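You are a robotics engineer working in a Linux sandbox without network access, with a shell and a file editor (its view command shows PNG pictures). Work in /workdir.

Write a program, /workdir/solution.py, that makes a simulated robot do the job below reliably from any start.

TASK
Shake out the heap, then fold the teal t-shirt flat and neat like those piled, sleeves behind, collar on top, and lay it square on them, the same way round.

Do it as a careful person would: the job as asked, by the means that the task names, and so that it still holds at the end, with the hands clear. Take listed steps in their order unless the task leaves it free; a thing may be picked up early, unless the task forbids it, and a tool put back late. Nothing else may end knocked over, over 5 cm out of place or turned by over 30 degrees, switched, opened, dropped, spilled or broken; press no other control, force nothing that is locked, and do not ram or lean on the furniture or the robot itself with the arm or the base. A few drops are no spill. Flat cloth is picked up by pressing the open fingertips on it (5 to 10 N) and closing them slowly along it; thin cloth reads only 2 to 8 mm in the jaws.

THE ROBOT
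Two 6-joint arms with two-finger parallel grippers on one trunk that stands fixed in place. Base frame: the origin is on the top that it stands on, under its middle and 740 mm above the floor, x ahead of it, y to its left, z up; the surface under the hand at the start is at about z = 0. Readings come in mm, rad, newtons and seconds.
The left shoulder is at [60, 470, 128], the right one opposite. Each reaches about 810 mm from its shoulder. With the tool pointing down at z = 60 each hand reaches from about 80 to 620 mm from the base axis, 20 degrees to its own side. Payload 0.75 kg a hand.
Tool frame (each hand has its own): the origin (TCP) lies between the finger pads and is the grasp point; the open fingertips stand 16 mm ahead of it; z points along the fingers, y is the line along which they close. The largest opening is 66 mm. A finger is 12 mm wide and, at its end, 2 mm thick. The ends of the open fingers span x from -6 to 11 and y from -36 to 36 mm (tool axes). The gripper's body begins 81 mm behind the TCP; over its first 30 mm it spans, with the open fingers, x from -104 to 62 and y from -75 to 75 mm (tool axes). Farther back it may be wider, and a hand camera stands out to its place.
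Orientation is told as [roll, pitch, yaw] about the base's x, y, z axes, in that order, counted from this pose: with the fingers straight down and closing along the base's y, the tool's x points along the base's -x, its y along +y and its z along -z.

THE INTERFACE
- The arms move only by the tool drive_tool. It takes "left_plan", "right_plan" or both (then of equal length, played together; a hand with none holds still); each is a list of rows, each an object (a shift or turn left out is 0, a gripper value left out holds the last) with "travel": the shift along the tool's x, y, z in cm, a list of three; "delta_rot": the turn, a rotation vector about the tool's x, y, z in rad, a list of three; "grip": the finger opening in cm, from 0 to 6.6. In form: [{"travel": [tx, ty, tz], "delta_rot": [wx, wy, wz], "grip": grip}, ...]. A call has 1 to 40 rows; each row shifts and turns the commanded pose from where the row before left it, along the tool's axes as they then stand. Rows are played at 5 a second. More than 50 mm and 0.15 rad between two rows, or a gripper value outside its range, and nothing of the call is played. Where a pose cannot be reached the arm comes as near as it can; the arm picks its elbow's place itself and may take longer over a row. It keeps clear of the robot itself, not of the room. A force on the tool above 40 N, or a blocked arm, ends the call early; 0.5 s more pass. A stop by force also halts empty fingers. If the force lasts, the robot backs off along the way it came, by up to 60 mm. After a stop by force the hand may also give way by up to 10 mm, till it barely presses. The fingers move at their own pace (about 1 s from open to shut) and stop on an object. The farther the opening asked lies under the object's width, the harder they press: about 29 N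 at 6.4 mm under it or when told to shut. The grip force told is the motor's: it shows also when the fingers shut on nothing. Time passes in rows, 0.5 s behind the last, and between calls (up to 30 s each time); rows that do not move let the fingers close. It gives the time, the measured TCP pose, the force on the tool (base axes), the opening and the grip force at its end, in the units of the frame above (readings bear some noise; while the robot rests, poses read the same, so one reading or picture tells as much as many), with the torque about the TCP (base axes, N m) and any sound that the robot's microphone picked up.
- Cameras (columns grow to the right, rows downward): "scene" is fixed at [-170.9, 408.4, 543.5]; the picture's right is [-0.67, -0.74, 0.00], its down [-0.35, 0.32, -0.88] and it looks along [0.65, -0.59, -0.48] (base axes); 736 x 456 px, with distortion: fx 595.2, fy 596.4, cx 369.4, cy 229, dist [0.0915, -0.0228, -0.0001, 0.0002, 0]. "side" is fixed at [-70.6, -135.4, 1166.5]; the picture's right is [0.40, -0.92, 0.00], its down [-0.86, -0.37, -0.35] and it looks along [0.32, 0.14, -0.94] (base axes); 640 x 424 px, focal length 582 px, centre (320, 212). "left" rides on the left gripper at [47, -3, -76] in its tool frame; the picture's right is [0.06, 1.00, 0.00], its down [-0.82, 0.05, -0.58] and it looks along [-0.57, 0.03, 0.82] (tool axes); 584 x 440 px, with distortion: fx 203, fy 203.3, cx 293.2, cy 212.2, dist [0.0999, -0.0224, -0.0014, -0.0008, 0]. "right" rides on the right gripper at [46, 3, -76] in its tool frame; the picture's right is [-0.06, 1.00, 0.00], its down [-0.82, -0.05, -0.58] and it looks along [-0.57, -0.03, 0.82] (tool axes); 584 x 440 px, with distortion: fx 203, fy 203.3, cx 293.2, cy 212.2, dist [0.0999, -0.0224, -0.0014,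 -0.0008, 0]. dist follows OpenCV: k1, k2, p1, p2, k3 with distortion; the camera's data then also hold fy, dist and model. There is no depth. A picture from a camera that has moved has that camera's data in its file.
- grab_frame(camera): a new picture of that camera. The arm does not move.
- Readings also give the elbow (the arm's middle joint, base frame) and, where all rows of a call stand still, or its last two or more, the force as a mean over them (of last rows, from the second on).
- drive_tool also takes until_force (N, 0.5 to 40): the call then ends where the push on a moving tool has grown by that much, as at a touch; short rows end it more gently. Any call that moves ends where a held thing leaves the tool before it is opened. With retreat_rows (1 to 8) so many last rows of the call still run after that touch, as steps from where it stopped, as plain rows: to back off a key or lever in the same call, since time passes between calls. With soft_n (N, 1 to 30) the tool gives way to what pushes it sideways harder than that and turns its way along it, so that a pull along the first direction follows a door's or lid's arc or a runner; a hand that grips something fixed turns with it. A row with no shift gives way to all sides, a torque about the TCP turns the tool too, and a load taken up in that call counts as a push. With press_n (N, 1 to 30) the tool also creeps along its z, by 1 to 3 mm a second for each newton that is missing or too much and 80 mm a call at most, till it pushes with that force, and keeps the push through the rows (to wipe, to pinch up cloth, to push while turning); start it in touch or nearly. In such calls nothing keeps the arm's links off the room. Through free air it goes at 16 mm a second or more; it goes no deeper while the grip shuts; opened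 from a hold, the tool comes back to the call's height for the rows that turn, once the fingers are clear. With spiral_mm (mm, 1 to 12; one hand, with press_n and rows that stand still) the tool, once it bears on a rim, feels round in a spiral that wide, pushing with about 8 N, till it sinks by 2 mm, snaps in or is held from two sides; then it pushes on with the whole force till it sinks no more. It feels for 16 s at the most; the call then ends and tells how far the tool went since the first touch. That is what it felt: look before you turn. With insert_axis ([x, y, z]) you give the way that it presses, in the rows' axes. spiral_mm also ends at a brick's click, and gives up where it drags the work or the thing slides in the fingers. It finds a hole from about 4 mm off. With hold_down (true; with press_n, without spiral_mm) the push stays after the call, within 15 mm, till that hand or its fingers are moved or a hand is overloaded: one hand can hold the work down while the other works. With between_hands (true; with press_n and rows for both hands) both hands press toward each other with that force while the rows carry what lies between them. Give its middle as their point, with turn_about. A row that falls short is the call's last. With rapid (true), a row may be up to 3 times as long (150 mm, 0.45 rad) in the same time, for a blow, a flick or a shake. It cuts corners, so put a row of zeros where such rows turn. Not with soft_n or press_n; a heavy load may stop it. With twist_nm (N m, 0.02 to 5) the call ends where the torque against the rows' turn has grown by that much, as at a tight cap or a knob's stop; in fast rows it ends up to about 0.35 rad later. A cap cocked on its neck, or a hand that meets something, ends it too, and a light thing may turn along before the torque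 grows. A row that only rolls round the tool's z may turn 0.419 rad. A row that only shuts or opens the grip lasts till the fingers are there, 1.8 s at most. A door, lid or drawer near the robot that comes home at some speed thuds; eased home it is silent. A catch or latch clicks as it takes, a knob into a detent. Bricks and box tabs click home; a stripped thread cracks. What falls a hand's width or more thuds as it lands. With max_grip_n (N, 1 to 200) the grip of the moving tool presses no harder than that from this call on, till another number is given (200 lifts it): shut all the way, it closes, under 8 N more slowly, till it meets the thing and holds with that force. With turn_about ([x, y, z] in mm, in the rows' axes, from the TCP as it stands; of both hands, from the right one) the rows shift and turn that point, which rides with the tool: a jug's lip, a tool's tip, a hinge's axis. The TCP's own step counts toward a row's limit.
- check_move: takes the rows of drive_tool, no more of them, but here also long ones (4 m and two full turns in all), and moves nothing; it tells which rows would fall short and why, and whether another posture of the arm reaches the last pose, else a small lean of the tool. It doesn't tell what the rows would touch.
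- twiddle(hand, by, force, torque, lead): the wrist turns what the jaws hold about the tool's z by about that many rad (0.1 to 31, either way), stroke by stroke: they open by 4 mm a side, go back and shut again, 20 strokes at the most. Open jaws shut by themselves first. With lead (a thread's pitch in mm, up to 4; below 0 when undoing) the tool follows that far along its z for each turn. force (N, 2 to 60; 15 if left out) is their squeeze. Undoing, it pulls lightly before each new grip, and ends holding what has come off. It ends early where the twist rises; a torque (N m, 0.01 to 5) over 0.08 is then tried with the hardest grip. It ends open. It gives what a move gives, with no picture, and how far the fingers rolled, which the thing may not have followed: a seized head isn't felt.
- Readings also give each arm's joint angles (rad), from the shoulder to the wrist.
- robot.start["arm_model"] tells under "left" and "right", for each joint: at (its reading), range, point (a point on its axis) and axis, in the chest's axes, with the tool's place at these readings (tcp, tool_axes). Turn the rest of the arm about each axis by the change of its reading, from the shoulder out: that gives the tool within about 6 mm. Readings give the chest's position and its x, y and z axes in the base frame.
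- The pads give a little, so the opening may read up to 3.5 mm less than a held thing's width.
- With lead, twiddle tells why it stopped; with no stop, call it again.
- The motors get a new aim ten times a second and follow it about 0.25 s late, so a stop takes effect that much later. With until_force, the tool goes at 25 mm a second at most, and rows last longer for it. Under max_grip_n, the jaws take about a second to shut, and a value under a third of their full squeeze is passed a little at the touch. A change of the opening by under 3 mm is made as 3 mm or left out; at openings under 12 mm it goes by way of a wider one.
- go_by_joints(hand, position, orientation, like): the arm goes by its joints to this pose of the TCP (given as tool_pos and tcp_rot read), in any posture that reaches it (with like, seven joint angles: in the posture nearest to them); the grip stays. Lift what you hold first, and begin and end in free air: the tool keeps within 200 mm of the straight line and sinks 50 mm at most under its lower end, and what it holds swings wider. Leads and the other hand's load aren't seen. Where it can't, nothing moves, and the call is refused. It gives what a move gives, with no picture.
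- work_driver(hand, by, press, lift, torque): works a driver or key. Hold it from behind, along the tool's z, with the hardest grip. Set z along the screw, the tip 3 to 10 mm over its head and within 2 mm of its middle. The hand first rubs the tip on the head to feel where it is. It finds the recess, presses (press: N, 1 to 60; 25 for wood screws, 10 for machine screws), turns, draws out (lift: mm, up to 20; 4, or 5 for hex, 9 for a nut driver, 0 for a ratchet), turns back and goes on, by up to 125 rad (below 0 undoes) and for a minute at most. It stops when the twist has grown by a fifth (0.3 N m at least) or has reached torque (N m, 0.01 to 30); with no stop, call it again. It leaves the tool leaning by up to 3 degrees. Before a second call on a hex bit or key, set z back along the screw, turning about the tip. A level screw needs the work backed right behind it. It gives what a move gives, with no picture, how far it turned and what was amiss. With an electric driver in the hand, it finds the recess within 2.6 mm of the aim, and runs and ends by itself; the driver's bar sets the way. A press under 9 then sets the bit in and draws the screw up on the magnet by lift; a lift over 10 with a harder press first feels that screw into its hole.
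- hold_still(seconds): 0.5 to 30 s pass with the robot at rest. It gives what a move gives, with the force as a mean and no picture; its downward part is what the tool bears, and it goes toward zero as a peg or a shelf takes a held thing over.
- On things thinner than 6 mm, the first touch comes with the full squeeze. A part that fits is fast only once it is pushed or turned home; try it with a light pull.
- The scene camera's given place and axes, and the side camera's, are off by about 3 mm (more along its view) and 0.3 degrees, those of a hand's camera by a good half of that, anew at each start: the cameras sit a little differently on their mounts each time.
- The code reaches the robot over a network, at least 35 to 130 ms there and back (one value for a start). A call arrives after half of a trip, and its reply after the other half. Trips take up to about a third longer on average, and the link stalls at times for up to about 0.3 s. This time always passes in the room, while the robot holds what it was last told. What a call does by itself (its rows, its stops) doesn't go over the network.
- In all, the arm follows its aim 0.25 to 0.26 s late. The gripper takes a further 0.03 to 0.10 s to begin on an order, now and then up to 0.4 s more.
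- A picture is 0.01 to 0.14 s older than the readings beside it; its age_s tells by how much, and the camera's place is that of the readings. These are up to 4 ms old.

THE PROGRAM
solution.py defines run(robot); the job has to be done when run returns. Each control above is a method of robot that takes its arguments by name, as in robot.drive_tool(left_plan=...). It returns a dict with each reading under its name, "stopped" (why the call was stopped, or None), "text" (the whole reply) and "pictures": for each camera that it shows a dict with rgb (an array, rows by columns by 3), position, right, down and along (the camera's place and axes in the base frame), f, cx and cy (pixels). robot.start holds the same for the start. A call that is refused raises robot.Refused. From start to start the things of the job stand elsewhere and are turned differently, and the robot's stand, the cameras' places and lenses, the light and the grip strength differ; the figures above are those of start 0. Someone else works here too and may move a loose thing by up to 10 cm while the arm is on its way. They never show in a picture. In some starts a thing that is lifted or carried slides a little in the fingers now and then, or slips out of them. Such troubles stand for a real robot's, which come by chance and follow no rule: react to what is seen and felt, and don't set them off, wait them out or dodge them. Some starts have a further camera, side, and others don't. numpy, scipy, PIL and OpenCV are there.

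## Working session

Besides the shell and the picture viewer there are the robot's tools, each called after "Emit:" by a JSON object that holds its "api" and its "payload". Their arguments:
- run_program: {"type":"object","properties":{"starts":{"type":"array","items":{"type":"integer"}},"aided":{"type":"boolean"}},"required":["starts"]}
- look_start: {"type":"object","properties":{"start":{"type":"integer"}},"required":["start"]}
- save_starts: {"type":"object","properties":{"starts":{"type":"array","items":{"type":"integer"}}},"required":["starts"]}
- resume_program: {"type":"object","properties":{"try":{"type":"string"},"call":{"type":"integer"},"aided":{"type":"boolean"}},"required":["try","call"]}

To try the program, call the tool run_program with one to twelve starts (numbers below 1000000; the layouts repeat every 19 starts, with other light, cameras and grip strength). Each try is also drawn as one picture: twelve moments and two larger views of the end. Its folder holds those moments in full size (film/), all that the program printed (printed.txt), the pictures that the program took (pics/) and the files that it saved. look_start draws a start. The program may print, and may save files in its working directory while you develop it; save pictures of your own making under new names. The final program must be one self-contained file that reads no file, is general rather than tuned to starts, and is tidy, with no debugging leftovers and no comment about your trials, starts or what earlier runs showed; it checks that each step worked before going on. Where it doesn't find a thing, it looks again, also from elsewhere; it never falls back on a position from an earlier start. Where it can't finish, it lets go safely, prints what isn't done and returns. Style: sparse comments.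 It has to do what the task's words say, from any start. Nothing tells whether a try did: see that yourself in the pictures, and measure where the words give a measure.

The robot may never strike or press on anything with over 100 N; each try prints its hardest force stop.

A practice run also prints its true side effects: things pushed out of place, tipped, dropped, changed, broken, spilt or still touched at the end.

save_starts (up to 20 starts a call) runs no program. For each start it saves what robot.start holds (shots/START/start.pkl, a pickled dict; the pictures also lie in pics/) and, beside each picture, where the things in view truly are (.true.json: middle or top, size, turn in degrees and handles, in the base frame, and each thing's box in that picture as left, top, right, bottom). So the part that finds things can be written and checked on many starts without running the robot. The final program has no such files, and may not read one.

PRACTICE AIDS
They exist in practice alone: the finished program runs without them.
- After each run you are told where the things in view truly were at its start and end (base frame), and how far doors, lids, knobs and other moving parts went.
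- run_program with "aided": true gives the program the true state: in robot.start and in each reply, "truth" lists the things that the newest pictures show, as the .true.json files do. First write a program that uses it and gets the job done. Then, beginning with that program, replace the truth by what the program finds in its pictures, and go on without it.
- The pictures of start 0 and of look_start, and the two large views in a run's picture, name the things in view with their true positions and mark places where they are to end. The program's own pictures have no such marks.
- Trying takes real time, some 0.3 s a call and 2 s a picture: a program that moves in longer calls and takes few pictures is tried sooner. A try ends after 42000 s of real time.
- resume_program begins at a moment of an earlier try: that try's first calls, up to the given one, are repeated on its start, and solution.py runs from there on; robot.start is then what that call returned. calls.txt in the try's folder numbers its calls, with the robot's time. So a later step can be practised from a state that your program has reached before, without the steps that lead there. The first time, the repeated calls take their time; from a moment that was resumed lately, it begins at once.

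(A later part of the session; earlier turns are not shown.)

```bash
cd /workdir && cat mk.sh && wc -l src/*.py && cat src/motion.py
```

```text
cd /workdir; cat src/motion.py src/vision.py src/shapes.py src/job.py src/dbg.py ${1:+src/$1.py} > solution.py; python -c "import solution"
  106 src/dbg.py
   11 src/e10.py
   13 src/e11.py
   15 src/e12.py
   19 src/e13.py
   17 src/e14.py
   20 src/e2.py
   15 src/e20.py
   68 src/e21.py
   22 src/e22.py
   16 src/e3.py
   18 src/e4.py
   39 src/e5.py
    6 src/e6.py
   10 src/e7.py
   11 src/e8.py
   11 src/e9.py
  704 src/job.py
  334 src/motion.py
  147 src/shapes.py
  325 src/vision.py
 1927 total
import re

import cv2
import numpy as np
from scipy import ndimage
from scipy.optimize import least_squares, minimize
from scipy.spatial.transform import Rotation as Rot

FINGERS_DOWN = np.diag([-1.0, 1.0, -1.0])
TIP = 16.0
OPEN = 66.0
UPRIGHT = np.zeros(2)
# Balls that cover a hand: x, y, z from the fingertips in tool axes, and radius.
HAND_BALLS = np.array([[0, 0, -10, 10], [0, 0, -55, 24], [0, 0, -118, 36], [0, 52, -112, 24], [0, -52, -112, 24],
                       [-76, 0, -125, 32], [42, 0, -112, 20], [0, 0, -170, 36], [0, 0, -216, 34]], float)
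MAST_BALLS = np.array([[0, 0, 15, 52], [0, 0, 70, 36]] + [[16 - 0.27 * z, 0, z, 24] for z in range(110, 700, 30)])


class Setback(Exception):
    """A step did not work."""


class NoWay(Setback):
    """A move was not begun, as the arms cannot make it safely."""


def norm(v):
    return float(np.linalg.norm(v))


def unit(v):
    return np.asarray(v, float) / max(norm(v), 1e-9)


def heading(angle):
    return np.array([np.cos(angle), np.sin(angle)])


def bearing(v):
    return float(np.arctan2(v[1], v[0]))


def wrap(angle):
    return (angle + np.pi) % (2 * np.pi) - np.pi


def perp(v):
    return np.array([-v[1], v[0]])


def at(xy, z):
    return np.array([xy[0], xy[1], z], float)


def turn(vector):
    return cv2.Rodrigues(np.asarray(vector, float))[0]


def turn_between(a, b):
    return Rot.from_matrix(a.T @ b).as_rotvec()


def tool_axes(yaw, lean):
    """Fingers down, turned by yaw, then swung toward the level vector lean by its length."""
    return turn([lean[1], -lean[0], 0.0]) @ turn([0.0, 0.0, yaw]) @ FINGERS_DOWN


def gap(a, b):
    return float((np.linalg.norm(a[:, None, :3] - b[:, :3], axis=-1) - a[:, None, 3] - b[:, 3]).min())


class Arm:
    """One arm's geometry, calibration and aim. Places are those of the fingertips."""

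    def __init__(self, name, start):
        self.name = name
        model = start["arm_model"][name]
        points = np.array(model["point"])
        self.shoulder = points[1] + start["chest position"]
        self.side = np.sign(self.shoulder[1])
        self.upper = norm(points[3] - points[1])
        self.fore = norm(points[5] - points[3])
        self.hand = norm(model["tcp"] - points[5]) + TIP
        self.fixed = np.r_[MAST_BALLS, [[*self.shoulder[:2], 25, 128]]]
        self.home = at(self.shoulder + [230, -60 * self.side, 0], 300)
        self.errors = np.zeros(9)
        self.mount = np.zeros(6)
        self.note(start)
        self.command = self.reading
        self.adopt(*self.reading)
        self.grip = self.opening if self.opening > 15 else 0.0

    def note(self, reply):
        axes = Rot.from_euler("xyz", reply[self.name + "_tcp_rot"]).as_matrix() @ FINGERS_DOWN
        self.reading = (reply[self.name + "_tool_pos"] + TIP * axes[:, 2], axes)
        self.opening = reply[self.name + "_opening"]
        self.force = np.array(reply[self.name + "_wrist_force"])

    def adopt(self, tip, axes):
        self.tip = tip
        self.lean = unit(axes[:2, 2]) * np.arccos(np.clip(-axes[2, 2], -1, 1))
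        rest = tool_axes(0.0, self.lean).T @ axes
        middle = self.azimuth(tip)
        self.yaw = middle + wrap(np.arctan2(rest[0, 1], rest[0, 0]) - middle)

    def holds(self):
        return self.grip == 0 and 0.7 < self.opening < 30

    def azimuth(self, place):
        return bearing(np.asarray(place)[:2] - self.shoulder[:2])

    def distance(self, place):
        return norm(np.asarray(place)[:2] - self.shoulder[:2])

    def elbow_and_wrist(self, tip, axes):
        d = tip - self.hand * axes[:, 2] - self.shoulder
        span = norm(d)
        bend = np.arccos(np.clip((self.upper**2 + span**2 - self.fore**2) / (2 * self.upper * span), -1, 1))
        rise = np.arctan2(norm(d[:2]), d[2]) - bend
        return self.shoulder + at(unit(d[:2]) * np.sin(rise), np.cos(rise)) * self.upper, self.shoulder + d

    def balls(self, tip, axes):
        elbow, wrist = self.elbow_and_wrist(tip, axes)
        forearm = np.c_[np.linspace(wrist, elbow, 7)[1:], np.full(6, 30.0)]
        return np.r_[np.c_[tip + HAND_BALLS[:, :3] @ axes.T, HAND_BALLS[:, 3]], forearm]

    def joints(self, tip, axes):
        elbow, wrist = self.elbow_and_wrist(tip, axes)
        across, along = at(perp(heading(self.azimuth(wrist))), 0.0), unit(wrist - elbow)
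        return [(np.array([0.0, 0.0, 1.0]), self.shoulder), (across, self.shoulder), (across, elbow),
                (along, wrist), (unit(np.cross(along, axes[:, 2])), wrist), (axes[:, 2], wrist)]

    def correction(self, joints, errors):
        """The rigid motion from where the hand is read to where it truly is."""
        rotation, shift = np.eye(3), errors[6:9].copy()
        for (axis, point), error in zip(joints, errors):
            step = turn(axis * error)
            shift += rotation @ (point - step @ point)
            rotation = rotation @ step
        return rotation, shift

    def true_tip(self):
        rotation, shift = self.correction(self.joints(*self.reading), self.errors)
        return rotation @ self.reading[0] + shift

    def strain(self, tip, axes):
        """Above zero where the pose is out of comfortable reach."""
        elbow, wrist = self.elbow_and_wrist(tip, axes)
        span = norm(wrist - self.shoulder)
        bend = np.arccos(np.clip(unit(wrist - elbow) @ axes[:, 2], -1, 1))
        return max((span - (self.upper + self.fore - 18)) / 100, bend - 2.05)

    def reach(self, height):
        """How far from the shoulder the fingertips get at that height, with the hand stretched out."""
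        return np.sqrt((self.upper + self.fore + self.hand - 30)**2 - (height - self.shoulder[2])**2)

    def axes_for(self, tip, yaw, lean):
        """The tool's axes, rolled back where the wrist would meet its stop."""
        axes = self.leaning_axes(tip, yaw, lean)
        offset = yaw - self.azimuth(tip)
        if abs(offset) < 1.8:
            return axes
        elbow, wrist = self.elbow_and_wrist(tip, axes)
        hinge = np.cross(unit(wrist - elbow), axes[:, 2])
        roll = offset + wrap(np.arctan2(-hinge @ axes[:, 0], hinge @ axes[:, 1]) - offset)
        return axes @ turn([0, 0, (roll - np.clip(roll, -2.88, 2.88)) * np.clip(4 * norm(hinge) - 1, 0, 1)])

    def leaning_axes(self, tip, yaw, lean):
        """The tool's axes, leaning further from the shoulder where tip is otherwise out of reach."""
        if self.strain(tip, tool_axes(yaw, lean)) <= 0:
            return tool_axes(yaw, lean)
        out = heading(self.azimuth(tip))
        straight = out * np.arctan2(self.distance(tip), self.shoulder[2] - tip[2])

        def leaning(share):
            return tool_axes(yaw, lean + share * (straight - lean))

        high = next((share for share in np.arange(1, 17) / 16 if self.strain(tip, leaning(share)) <= 0), 1.0)
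        low = high - 1 / 16
        for _ in range(6):
            mid = (low + high) / 2
            low, high = (mid, high) if self.strain(tip, leaning(mid)) > 0 else (low, mid)
        return leaning(high)

    def pose(self):
        return self.tip, self.axes_for(self.tip, self.yaw, self.lean)

    def command_for(self, tip, axes):
        rotation, shift = self.correction(self.joints(tip, axes), self.errors)
        return rotation.T @ (tip - shift), rotation.T @ axes

    def mast_gap(self, tip, axes, opening):
        """How far the fingertips stay from the zone round the mast's foot that the robot keeps them out of."""
        tip, axes = self.command_for(tip, axes)
        return min(norm((tip + axes @ (x, y * opening / 2, 0))[:2]) for x in (-6, 6) for y in (-1, 1)) - 68

    def route(self, tip, **end):
        """Steps to tip that swerve round the mast and the arm's own base."""
        count = max(1, int(norm(tip - self.tip) / 90))
        steps = []
        for t in np.arange(1, count + 1) / count:
            place = self.tip + t * (tip - self.tip)
            for centre in (np.zeros(2), self.shoulder[:2]):
                first, last = (min(200.0, norm(p[:2] - centre)) for p in (self.tip, tip))
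                radius = min(200.0, first + 300 * t, last + 300 * (1 - t))
                place[:2] = centre + unit(place[:2] - centre) * max(radius, norm(place[:2] - centre))
            steps.append({"tip": place, **{k: getattr(self, k) + t * (v - getattr(self, k)) for k, v in end.items()}})
        return steps

    def leg(self, step, count):
        """Rows from the present aim to that of step, the poses on the way, and the state after them."""
        tip, yaw = np.asarray(step.get("tip", self.tip), float), step.get("yaw", self.yaw)
        lean, grip = np.asarray(step.get("lean", self.lean), float), step.get("grip", self.grip)
        last_tip, last_axes = self.command
        first_tip, first_axes = self.command_for(*self.pose())
        lag, twist = last_tip - first_tip, turn_between(first_axes, last_axes)
        rows, poses = [], []
        for t in np.arange(1, count + 1) / count:
            place = self.tip + t * (tip - self.tip)
            poses.append((place, self.axes_for(place, self.yaw + t * (yaw - self.yaw), self.lean + t * (lean - self.lean))))
            place, axes = self.command_for(*poses[-1])
            place, axes = place + (1 - t) * lag, axes @ turn((1 - t) * twist)
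            travel = place - last_tip - TIP * (axes[:, 2] - last_axes[:, 2])
            rows.append({"travel": (last_axes.T @ travel / 10).tolist(),
                         "delta_rot": turn_between(last_axes, axes).tolist(),
                         "grip": float(np.clip(grip, 0, OPEN)) / 10})
            last_tip, last_axes = place, axes
        return rows, poses, (tip, yaw, lean, grip, (last_tip, last_axes))

    def state(self):
        return self.tip, self.yaw, self.lean, self.grip, self.command

    def restore(self, state):
        self.tip, self.yaw, self.lean, self.grip, self.command = state


class Mover:
    def __init__(self, robot):
        self.robot = robot
        self.arms = (Arm("left", robot.start), Arm("right", robot.start))
        self.reply = robot.start

    def clearance(self, poses):
        """The least gap between the arms at these poses, and from them to the rest of the robot."""
        balls = [arm.balls(*pose) for arm, pose in poses.items()]
        gaps = [gap(b, arm.fixed) for b, arm in zip(balls, poses)]
        return min(gaps + [gap(*balls)] if len(balls) == 2 else gaps)

    def rows_for(self, paths, speed, rapid):
        most_travel, most_turn = (148.0, 0.44) if rapid else (49.5, 0.148)
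        plans, aims = {arm: [] for arm in paths}, []
        standing = {arm: arm.pose() for arm in self.arms}
        least = min(0.0, self.clearance(standing) - 3)
        for k in range(max(map(len, paths.values()))):
            steps = {arm: path[k] if k < len(path) else {} for arm, path in paths.items()}
            count = 1
            for arm, step in steps.items():
                way = norm(step.get("tip", arm.tip) - arm.tip)
                count = max(count, step.get("rows", 1), int(np.ceil(5 * way / step.get("speed", speed))))
            while True:
                legs = {arm: arm.leg(step, count) for arm, step in steps.items()}
                excess = max(max(norm(row["delta_rot"]) / most_turn, 10 * norm(row["travel"]) / most_travel)
                             for leg in legs.values() for row in leg[0])
                if excess <= 1:
                    break
                if count > 120:
                    raise NoWay("no smooth way for the arm")
                count = max(count + 1, int(count * min(excess, 3)))
            for i in range(count):
                if self.clearance({**standing, **{arm: leg[1][i] for arm, leg in legs.items()}}) < least:
                    raise NoWay("an arm would touch the robot")
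            for arm, (rows, _, state) in legs.items():
                plans[arm] += rows
                arm.restore(state)
            aims += [(k, {arm: dict(zip(("tip", "yaw", "lean", "grip"), arm.state())) for arm in paths})] * count
        return plans, aims

    def go(self, paths, speed=240.0, **options):
        """Play paths together. A path is a list of steps: dicts of tip, yaw, lean, grip, rows and speed."""
        before = [arm.state() for arm in self.arms]
        try:
            plans, aims = self.rows_for(paths, speed, options.get("rapid"))
        except NoWay:
            for arm, state in zip(self.arms, before):
                arm.restore(state)
            raise
        size = int(np.ceil(len(aims) / np.ceil(len(aims) / 40)))
        for first in range(0, len(aims), size):
            self.reply = self.robot.drive_tool(
                **{arm.name + "_plan": rows[first:first + size] for arm, rows in plans.items()}, **options)
            for arm in self.arms:
                arm.note(self.reply)
            short = re.search("out of reach.*", self.reply["text"])
            why = self.reply["stopped"] or short and short[0]
            if not why:
                continue
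            row = re.search(r"row (\d+)", why)
            k, aim = aims[min(first + (int(row[1]) - 1 if row else 0), len(aims) - 1)]
            for arm in paths:
                arm.command, arm.grip = arm.reading, aim[arm]["grip"]
                arm.adopt(arm.true_tip(), arm.reading[1])
            rest = {arm: [aim[arm]] + path[k + 1:] for arm, path in paths.items()}
            # Cloth that only settles in the jaws stops a move too.
            if "left the tool" in why and all(arm.holds() for arm in paths if arm.grip == 0):
                return self.go(rest, speed, **options)
            if not self.reply["stopped"]:
                if any(len(path) > 1 for path in rest.values()):
                    return self.go({arm: [{**path[0], **(path[1:] or [{}])[0]}] + path[2:] for arm, path in rest.items()},
                                   speed, **options)
                if all(norm(arm.tip - aim[arm]["tip"]) < 25 for arm in paths):
                    return
            raise Setback(why.split(";")[0])

    def travel(self, goals):
        """Take the hands to their goals: straight, or else turning them beside their own shoulders first."""
        def paths(goals):
            return {arm: arm.route(**goal) + [{}] for arm, goal in goals.items()}

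        try:
            self.go(paths(goals))
        except NoWay:
            for arm in goals:
                self.go(paths({arm: dict(tip=arm.home)}))
            self.go({arm: [dict(goal, tip=arm.home)] for arm, goal in goals.items()})
            for arm, goal in goals.items():
                self.go(paths({arm: goal}))

    def settle(self, arms, sag=(-25, 14)):
        """In free air, take what the hands are off their aims as a fault of the commands."""
        for arm in arms:
            error = arm.true_tip() - arm.tip
            error[2] -= np.clip(error[2], *sag)
            turned = norm(turn_between(arm.command[1], arm.reading[1])) > 0.15
            arm.command = (arm.command[0] + error, arm.reading[1] if turned else arm.command[1])
```

```bash
cd /workdir && cat src/vision.py src/shapes.py
```

```text
CELL = 2.0
MAP_X, MAP_Y = np.meshgrid(np.arange(800, -440, -CELL), np.arange(760, -760, -CELL), indexing="ij")
MAP_XY = np.stack([MAP_X, MAP_Y], -1)
WOOD = np.array([170.0, 131.0, 75.0])


def cells(points):
    """Map column and row of places on the table."""
    points = np.asarray(points, float)
    return np.stack([MAP_Y[0, 0] - points[..., 1], MAP_X[0, 0] - points[..., 0]], -1) / CELL


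def places(pixels):
    pixels = np.asarray(pixels, float)
    return np.stack([MAP_X[0, 0] - CELL * pixels[..., 1], MAP_Y[0, 0] - CELL * pixels[..., 0]], -1)


def sample(field, points):
    u, v = np.moveaxis(cells(points), -1, 0)
    return ndimage.map_coordinates(field, [np.ravel(v), np.ravel(u)], output=float, order=1,
                                   mode="nearest").reshape(np.shape(u))


def morph(mask, operation, radius):
    size = 2 * int(round(radius / CELL)) + 1
    disc = cv2.getStructuringElement(cv2.MORPH_ELLIPSE, (size, size))
    return cv2.morphologyEx(mask.astype(np.uint8), operation, disc) > 0


def area(mask):
    return float(mask.sum()) * CELL**2


def patches(mask, least):
    """The connected parts of mask that have at least that area, largest first."""
    labels, _ = ndimage.label(mask)
    sizes = np.bincount(labels.ravel())[1:] * CELL**2
    return [labels == k + 1 for k in np.argsort(-sizes) if sizes[k] >= least]


def hull(points):
    mask = np.zeros(MAP_X.shape, np.uint8)
    cv2.fillConvexPoly(mask, cv2.convexHull(np.round(cells(points)).astype(np.int32)), 1)
    return mask > 0


def depth_inside(mask):
    """The distance to mask's edge, below zero outside."""
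    inside, outside = (cv2.distanceTransform(m.astype(np.uint8), cv2.DIST_L2, 0) for m in (mask, ~mask))
    return np.where(mask, inside - 0.5, 0.5 - outside) * CELL


def near(centre, radius):
    return np.hypot(MAP_X - centre[0], MAP_Y - centre[1]) < radius


def is_teal(rgb):
    r, g, b = np.moveaxis(rgb.astype(np.float32), -1, 0)
    return (g - r > 0.09 * (g + r) + 4) & (b > 0.4 * g) & (b < 1.4 * g)


def warmth(rgb):
    r, g, b = np.moveaxis(rgb.astype(np.float32), -1, 0)
    return (r - b) * (r >= g)


def wood_colour(rgb):
    """The median colour of the warmest part of a picture, or None if it shows little wood."""
    pixels = rgb[::3, ::3].reshape(-1, 3).astype(float)
    pixels = pixels[(warmth(pixels) > 35) & (pixels.max(1) < 250)]
    if len(pixels) < 1500:
        return None
    share = warmth(pixels) / pixels[:, 0]
    return np.median(pixels[share >= np.median(share)], axis=0)


class View:
    """A picture with its camera's pose."""

    def __init__(self, picture, gains=1.0):
        self.rgb = np.clip(picture["rgb"] * gains, 0, 255).astype(np.uint8)
        self.position = np.array(picture["position"], float)
        self.axes = np.array([picture["right"], picture["down"], picture["along"]], float).T
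        self.focal = np.array([picture["f"], picture.get("fy", picture["f"])], float)
        self.centre = np.array([picture["cx"], picture["cy"]], float)
        self.dist = picture.get("dist", [0.0] * 5)
        warm = warmth(self.rgb)
        self.wood_warmth = float(np.percentile(np.r_[warm[warm > 35], 100], 80))

    def moved(self, rotation, shift, mount=np.zeros(6)):
        view = object.__new__(View)
        view.__dict__.update(self.__dict__)
        view.position = rotation @ (self.position + self.axes @ mount[3:]) + shift
        view.axes = rotation @ self.axes @ turn(mount[:3])
        return view

    def remounted(self, mount):
        return self.moved(np.eye(3), 0.0, mount)

    def project(self, points):
        d = (np.asarray(points, float) - self.position) @ self.axes
        depth = np.maximum(d[..., 2], 1e-3)
        x, y = d[..., 0] / depth, d[..., 1] / depth
        k1, k2, p1, p2, k3 = self.dist
        behind = x * x + y * y > 3.0
        r2 = np.minimum(x * x + y * y, 3.0)
        gain = 1 + r2 * (k1 + r2 * (k2 + r2 * k3))
        pixels = np.stack([x * gain + 2 * p1 * x * y + p2 * (r2 + 2 * x * x),
                           y * gain + 2 * p2 * x * y + p1 * (r2 + 2 * y * y)], -1) * self.focal + self.centre
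        pixels[behind] = -99.0
        return pixels

    def plan(self, height=0.0, most_slant=1.6):
        """The picture laid on the map, true for things at that height. Black where unseen."""
        within = near(self.position, most_slant * (self.position[2] - height))
        pixels = np.full(MAP_XY.shape, -99, np.float32)
        pixels[within] = self.project(np.pad(MAP_XY[within], ((0, 0), (0, 1)), constant_values=height))
        inside = ((pixels > 1) & (pixels < np.array(self.rgb.shape[1::-1]) - 2)).all(-1)
        return cv2.remap(self.rgb, pixels, None, cv2.INTER_LINEAR) * inside[..., None]

    def cast(self, points, height):
        """Where points appear on the plan for that height."""
        rays = np.asarray(points, float) - self.position
        return self.position[:2] + rays[..., :2] * (height - self.position[2]) / rays[..., 2:]

    def is_wood(self, plan, share=0.45):
        return warmth(plan) > share * self.wood_warmth


def grain(view, most_slant=1.6):
    """The fine pattern of the table top on the map, and where it is seen."""
    plan = view.plan(0.0, most_slant)
    wood = morph(view.is_wood(plan), cv2.MORPH_CLOSE, 10)
    weight = (morph(wood, cv2.MORPH_ERODE, 5) & ~morph(is_teal(plan), cv2.MORPH_DILATE, 12)).astype(np.float32)
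    light = np.log(cv2.cvtColor(plan, cv2.COLOR_RGB2GRAY).astype(np.float32) + 5) * weight
    fine, coarse = (cv2.GaussianBlur(light, (0, 0), s) / (cv2.GaussianBlur(weight, (0, 0), s) + 1e-3) for s in (0.8, 5))
    return (fine - coarse) * weight, weight


def grain_matches(reference, view, search, half=22):
    """Pixels of view and the places on the table that they show."""
    pattern, seen = grain(view)
    usable = np.minimum(*(cv2.blur(m, (2 * half + 1,) * 2) for m in (seen, reference[1]))) > 0.75
    edge = half + search
    here, there = [], []
    for v, u in np.argwhere(usable[edge:-edge:14, edge:-edge:14]) * 14 + edge:
        score = cv2.matchTemplate(reference[0][v - edge:v + edge + 1, u - edge:u + edge + 1],
                                  pattern[v - half:v + half + 1, u - half:u + half + 1], cv2.TM_CCOEFF_NORMED)
        j, i = np.unravel_index(score.argmax(), score.shape)
        if score[j, i] < 0.45 or min(i, j) == 0 or max(i, j) == 2 * search:
            continue
        s = score[j - 1:j + 2, i - 1:i + 2].astype(float)
        mixed = (s[0, 2] + s[2, 0] - s[0, 0] - s[2, 2]) / 4
        sharpness = np.array([[2 * s[1, 1] - s[1, 0] - s[1, 2], mixed], [mixed, 2 * s[1, 1] - s[0, 1] - s[2, 1]]])
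        if np.linalg.eigvalsh(sharpness)[0] > 0.002:
            fraction = np.linalg.solve(sharpness, [(s[1, 2] - s[1, 0]) / 2, (s[2, 1] - s[0, 1]) / 2])
            here.append([u, v])
            there.append([u + i - search, v + j - search] + np.clip(fraction, -1, 1))
    if len(here) < 12:
        return None
    here, there = (np.pad(places(p), ((0, 0), (0, 1))) for p in (here, there))
    return view.project(here), there


def register(reference, view, searches=(22, 8, 4), spread=(0.08, 20.0)):
    """The change of view's pose that lays its table pattern on the reference, with the matches."""
    mount, scale = np.zeros(6), np.repeat(spread, 3)
    for search in searches:
        found = grain_matches(reference, view.remounted(mount), search)
        if found is None:
            return None
        pixels, points = found
        for tolerance in (8, 3, 1.5) if search > 4 else (1,):
            mount = least_squares(lambda x: np.r_[(view.remounted(x).project(points) - pixels).ravel(), x / scale],
                                  mount, loss="cauchy", f_scale=tolerance, x_scale=scale).x
    good = np.linalg.norm(view.remounted(mount).project(points) - pixels, axis=1) < 2.0
    if good.sum() < 12 or good.mean() < 0.6:
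        return None
    return mount, pixels[good], points[good]


def hand_view(arm, view, joints, errors, mount):
    return view.moved(*arm.correction(joints, errors), mount)


def fit_arm(arm, samples):
    """Joint offsets and camera mount from pictures matched to the table."""
    spread = np.array([0.015, 0.008, 0.008, 0.05, 0.05, 0.05, 6, 6, 3, 0.004, 0.004, 0.004, 1.5, 1.5, 1.5])

    def misfit(x):
        parts = [(hand_view(arm, view, joints, x[:9], x[9:]).project(points) - pixels).ravel() / np.sqrt(len(pixels) / 6)
                 for view, joints, pixels, points in samples]
        return np.concatenate(parts + [x / spread])

    x = least_squares(misfit, np.r_[arm.errors, arm.mount], x_scale=spread, loss="soft_l1").x
    arm.errors, arm.mount = x[:9], x[9:]


class Sight:
    """What several views together show at one height: cloth is what one sees teal and none sees as table."""

    def __init__(self, views, height, pile=None):
        self.views = views
        teal, self.wood, self.white = (np.zeros(MAP_X.shape, bool) for _ in range(3))
        self.seen = near((0, 0), 60)
        for view in views:
            plan = view.plan(height, 1.3)
            clear = ~morph(hull(view.cast(pile.corners(), height)), cv2.MORPH_DILATE, 5) if pile else True
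            green = is_teal(plan)
            print_ = prints(plan, green)
            teal |= (green | print_) & clear
            self.white |= print_ & clear
            for patch in patches(morph(view.is_wood(plan) & ~print_, cv2.MORPH_OPEN, 2), 1500):
                self.wood |= patch
            self.seen |= green | (plan.max(-1) > 75)
        self.seen |= self.wood
        self.teal = morph(ndimage.binary_fill_holes(teal & ~self.wood), cv2.MORPH_OPEN, 4)
        self.cloth = (patches(self.teal, 5000) or [np.zeros_like(teal)])[0]
        self.points = MAP_XY[self.cloth]
        self.depth = depth_inside(self.cloth)

    def inward(self, place, distance):
        """The point that lies so much deeper in the cloth than place."""
        ring = np.array([heading(angle) for angle in np.arange(8) * np.pi / 4])
        return place + distance * unit(sample(self.depth, place + 12 * ring) @ ring)


def prints(plan, teal):
    """Where a plan shows the flower print: white petals on the cloth and what they enclose."""
    bright = plan.min(-1) > 2.2 * np.median(np.r_[plan[teal].min(-1), 30]) + 15
    found = np.zeros_like(teal)
    labels, _ = ndimage.label(ndimage.binary_fill_holes(morph(teal, cv2.MORPH_CLOSE, 2)) & ~teal)
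    for k, box in enumerate(ndimage.find_objects(labels)):
        hole = labels[box] == k + 1
        if 200 < area(hole) < 12000 and bright[box][hole].mean() > 0.45:
            found[box] |= hole
    return found


class Eyes:
    """The cameras. Hand pictures are tied to one another by the grain of the table."""

    POSES = [(300, 260, 230, -0.9, -0.1, 0.2), (250, 170, 190, -2.0, 0.1, 0.2), (330, 160, 210, -2.3, -0.1, -0.25),
             (150, 190, 190, -1.2, -0.25, 0.1), (200, 160, 200, 0.0, -0.3, -0.3), (300, 230, 340, -0.6, 0.25, -0.1),
             (140, 300, 280, -1.9, -0.2, -0.3), (360, 400, 300, 0.0, 0.2, 0.0)]

    def __init__(self, mover):
        self.mover = mover
        self.overhead = ["side"] if "side" in mover.reply["pictures"] else []
        self.atlas = None
        self.casts = {}

    def grab(self, camera):
        """A new view, with the camera's colour cast taken out by the colour of the table."""
        picture = self.mover.robot.grab_frame(camera=camera)["pictures"][camera]
        colours = self.casts.setdefault(camera, [])
        colour = wood_colour(picture["rgb"])
        if colour is not None:
            colours.append(colour)
        return View(picture, WOOD / np.median(colours or [WOOD], axis=0))

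    def extend(self, view):
        pattern, seen = grain(view, 1.2)
        self.atlas = np.where(self.atlas[1] > 0, self.atlas[0], pattern), np.maximum(self.atlas[1], seen)

    def calibrate(self):
        """Measure how far each hand truly lies from its readings. Returns the views taken."""
        arms = self.mover.arms
        self.mover.go({arm: arm.route(at(arm.shoulder + [210, 30 * arm.side, 0], 300), yaw=0.3 * arm.side,
                                      lean=UPRIGHT, grip=OPEN) for arm in arms})
        fixed = [self.grab(camera) for camera in self.overhead + ["scene"]]
        self.atlas = grain(fixed[0], 2.5)
        shots = {arm: [] for arm in arms}
        for x, y, z, yaw, *lean in self.POSES:
            self.mover.go({arm: [dict(tip=np.array([x, y * arm.side, z]), yaw=yaw * arm.side,
                                      lean=np.multiply(lean, [1, arm.side])), {}] for arm in arms})
            for arm in arms:
                shots[arm].append((self.grab(arm.name), arm.joints(*arm.reading)))
        for _ in range(2):
            views = []
            for arm in arms:
                samples = []
                for view, joints in shots[arm]:
                    guess = hand_view(arm, view, joints, arm.errors, arm.mount)
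                    found = register(self.atlas, guess)
                    if found:
                        samples.append((view, joints, *found[1:]))
                        views.append(guess.remounted(found[0]))
                fit_arm(arm, samples)
            for view in views:
                self.extend(view)
        return fixed + (views or [hand_view(arm, *shot, arm.errors, arm.mount) for arm in arms for shot in shots[arm]])

    def from_hand(self, arm):
        view = hand_view(arm, self.grab(arm.name), arm.joints(*arm.reading), arm.errors, arm.mount)
        found = register(self.atlas, view, (8, 4), (0.01, 3.0))
        if found:
            view = view.remounted(found[0])
            self.extend(view)
        return view

    def glance(self, arms):
        return [self.from_hand(arm) for arm in arms] + [self.grab(camera) for camera in self.overhead]

    def perch(self, arm, centre, height, back, swing):
        """Steps to a pose from which the hand's camera looks down on centre."""
        angle = arm.azimuth(centre) + swing * arm.side
        radius = np.clip(arm.distance(centre) - back, 190, 430)
        place = arm.shoulder[:2] + radius * heading(angle)
        place = unit(place) * max(norm(place), 210)
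        tilt = np.arctan2(norm(centre - place) + 47, height + 92) - 0.15
        yaw = arm.azimuth(place) + wrap(bearing(centre - place) - arm.azimuth(place))
        rise = [dict(tip=at(arm.tip, 130))] if arm.tip[2] < 125 else []
        return rise, dict(tip=at(place, height), yaw=yaw, lean=unit(centre - place) * min(tilt, 0.6), grip=OPEN)

    def look(self, centre, arms=None, height=360.0, back=200.0, swing=0.0):
        arms = arms or self.mover.arms
        poses = {arm: self.perch(arm, np.asarray(centre, float), height, back, swing) for arm in arms}
        if any(rise for rise, _ in poses.values()):
            self.mover.go({arm: rise for arm, (rise, _) in poses.items() if rise})
        self.mover.travel({arm: pose for arm, (_, pose) in poses.items()})
        self.mover.settle(arms)
        return self.glance(arms)


# Half of the spread shirt's outline: distance from the hem, distance from the middle line.
HALF_SHIRT = np.array([(0, 0), (2, 157), (253, 159), (254, 196), (330, 237), (388, 158), (416, 100), (434, 51), (423, 0)])
SHIRT_LENGTH = 434.0
BODY_HALF = 158.0


def trace(corners, step=12.0):
    return np.concatenate([np.linspace(a, b, int(norm(b - a) / step) + 1, endpoint=False)
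                           for a, b in zip(corners[:-1], corners[1:])])


SHIRT_OUTLINE = trace(np.r_[HALF_SHIRT, HALF_SHIRT[-2::-1] * [1, -1]].astype(float))
BODY_OUTLINE = SHIRT_OUTLINE[(SHIRT_OUTLINE[:, 0] < 240) | (SHIRT_OUTLINE[:, 0] > 395)]


def grid(along, across, count=(8, 12)):
    return np.stack(np.meshgrid(np.linspace(*along, count[0]), np.linspace(*across, count[1])), -1).reshape(-1, 2)


class Frame:
    """Axes on the table. For the shirt they start at the hem's middle and point to the collar and to the left."""

    def __init__(self, origin, angle):
        self.origin, self.angle = np.asarray(origin, float), float(angle)
        self.along = heading(angle)
        self.across = perp(self.along)

    def place(self, coords):
        return self.origin + np.asarray(coords, float) @ np.array([self.along, self.across])

    def coords(self, points):
        return (points - self.origin) @ np.array([self.along, self.across]).T


def fit_outline(depth, outline, guesses):
    """The frame that lays outline best on the edge of a shape, and its cost."""
    fits = [least_squares(lambda x: sample(depth, Frame(x[:2], x[2]).place(outline)), [*guess.origin, guess.angle],
                          loss="cauchy", f_scale=5, x_scale=(1, 1, 0.005), max_nfev=40)
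            for guess in guesses]
    best = min(fits, key=lambda fit: fit.cost)
    return Frame(best.x[:2], wrap(best.x[2])), best.cost / len(outline)


def extreme(points, direction, band=4.0):
    """The middle of a shape's farthest tip in that direction."""
    reach = points @ unit(direction)
    tip = points[reach.argmax()]
    return points[(reach > reach.max() - band) & (np.linalg.norm(points - tip, axis=1) < 25)].mean(0)


def borders(coords, low, high):
    """The median right and left border of a shape between two distances along its frame."""
    rows = [coords[(coords[:, 0] >= s) & (coords[:, 0] < s + 6), 1] for s in np.arange(low, high, 6)]
    ends = [(row.min(), row.max()) for row in rows if len(row)]
    if not ends:
        raise Setback("the cloth is not where it should be")
    return np.median(ends, axis=0)


def hems(sight):
    """Frames in which the cloth ends like the shirt's hem, each with its misfit in mm."""
    outline = trace(np.array([(110, 154), (0, 154), (0, -154), (110, -154)], float))
    inside, outside = grid((25, 130), (-125, 125)), grid((15, 60), (-190, 190), (4, 2))
    found = []
    for angle in np.arange(0, 2 * np.pi, np.pi / 12):
        coords = Frame((0, 0), angle).coords(sight.points)
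        low = np.percentile(coords[:, 0], 1.5)
        end = coords[coords[:, 0] < low + 90, 1]
        guess = Frame(Frame((0, 0), angle).place((low, (end.min() + end.max()) / 2)), angle)
        frame, _ = fit_outline(sight.depth, outline, [guess])
        misfit = (np.minimum(abs(sample(sight.depth, frame.place(outline))), 30).mean()
                  + 40 * (sample(sight.depth, frame.place(inside)) < 0).mean()
                  + 10 * (sample(sight.depth, frame.place(outside)) > 0).mean())
        if all(norm(frame.origin - other.origin) > 30 for other, _ in found):
            found.append((frame, misfit))
    return found


class Pile(Frame):
    """The pile: its axes start at its middle and point from the collars to the fold."""

    def __init__(self, origin, angle, length=222.0, width=180.0, height=42.0):
        super().__init__(origin, angle)
        self.length, self.width, self.height = length, width, height
        self.flower = self.place((45, 0))

    def corners(self):
        return np.array([at(self.place((s * self.length / 2, v * self.width / 2)), z)
                         for s in (1, -1) for v in (1, -1) for z in (0, self.height)])

    def gap(self, balls):
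        offsets = np.c_[abs(self.coords(balls[:, :2])), balls[:, 2]] - (self.length / 2, self.width / 2, self.height + 6)
        return float((np.linalg.norm(np.maximum(offsets, 0), axis=1) - balls[:, 3]).min())

    def footprint(self):
        return hull(self.corners()[:, :2])


def flowers(view, height):
    """The middles of the whole flower prints that view shows, taken to lie at that height."""
    plan = view.plan(height, 2.5)
    return [MAP_XY[patch].mean(0) for patch in patches(prints(plan, is_teal(plan)), 2200)]


def locate_flower(views, guess, radius=70.0):
    """The point nearest to the lines of sight to the flower at about guess, or None if no view shows it."""
    matrix, target, seen = np.diag([0, 0, 2e-3]), np.array([0, 0, 2e-3 * guess[2]]), False
    for view in views:
        for place in flowers(view, guess[2]):
            if norm(place - guess[:2]) < radius:
                ray = unit(at(place, guess[2]) - view.position)
                across = np.eye(3) - np.outer(ray, ray)
                matrix, target, seen = matrix + across, target + across @ view.position, True
    return np.linalg.solve(matrix, target) if seen else None


def fit_pile(views, flower):
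    """The pile under that flower, and how ill its outline fits."""
    sight = Sight(views, 0.7 * flower[2])
    depth = depth_inside(sight.teal & near(flower, 200))
    outline = trace(np.array([(-105, 90), (111, 90), (111, -90), (-105, -90), (-105, 90)], float))
    guesses = [Frame(flower[:2] - 45 * heading(angle), angle) for angle in np.arange(0, 2 * np.pi, np.pi / 12)]
    guesses.sort(key=lambda guess: np.minimum(abs(sample(depth, guess.place(outline))), 20).mean())
    frame, cost = fit_outline(depth, outline, guesses[:1])
    coords = frame.coords(MAP_XY[depth > 0])
    coords = coords[(abs(coords) < (135, 110)).all(1)]
    right, left = borders(coords, -80, 80)
    front, back = borders(coords[:, ::-1], -66, 66)
    front = min(front, *(borders(coords[:, ::-1], v - 9, v + 9)[0] for v in (-52, 52)))
    pile = Pile(frame.place(((front + back) / 2, (left + right) / 2)), frame.angle, back - front, left - right, flower[2])
    pile.flower = flower[:2]
    return pile, cost


def table_top(views):
    """The table on the map: the hull of what most views show as wood around the robot."""
    votes = np.zeros(MAP_X.shape)
    for view in views:
        plan = view.plan(0.0, 1.5)
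        votes += 1.5 * view.is_wood(plan, 0.62) - (~view.is_wood(plan) & ~is_teal(plan) & (plan.max(-1) > 60))
    wood = morph(morph(votes > 0, cv2.MORPH_CLOSE, 6), cv2.MORPH_OPEN, 16)
    parts = [part for part in patches(wood, 10000) if area(part & near((80, 0), 300)) > 5000]
    if not parts:
        raise Setback("the table is not seen")
    return hull(MAP_XY[np.any(parts, axis=0)])
```

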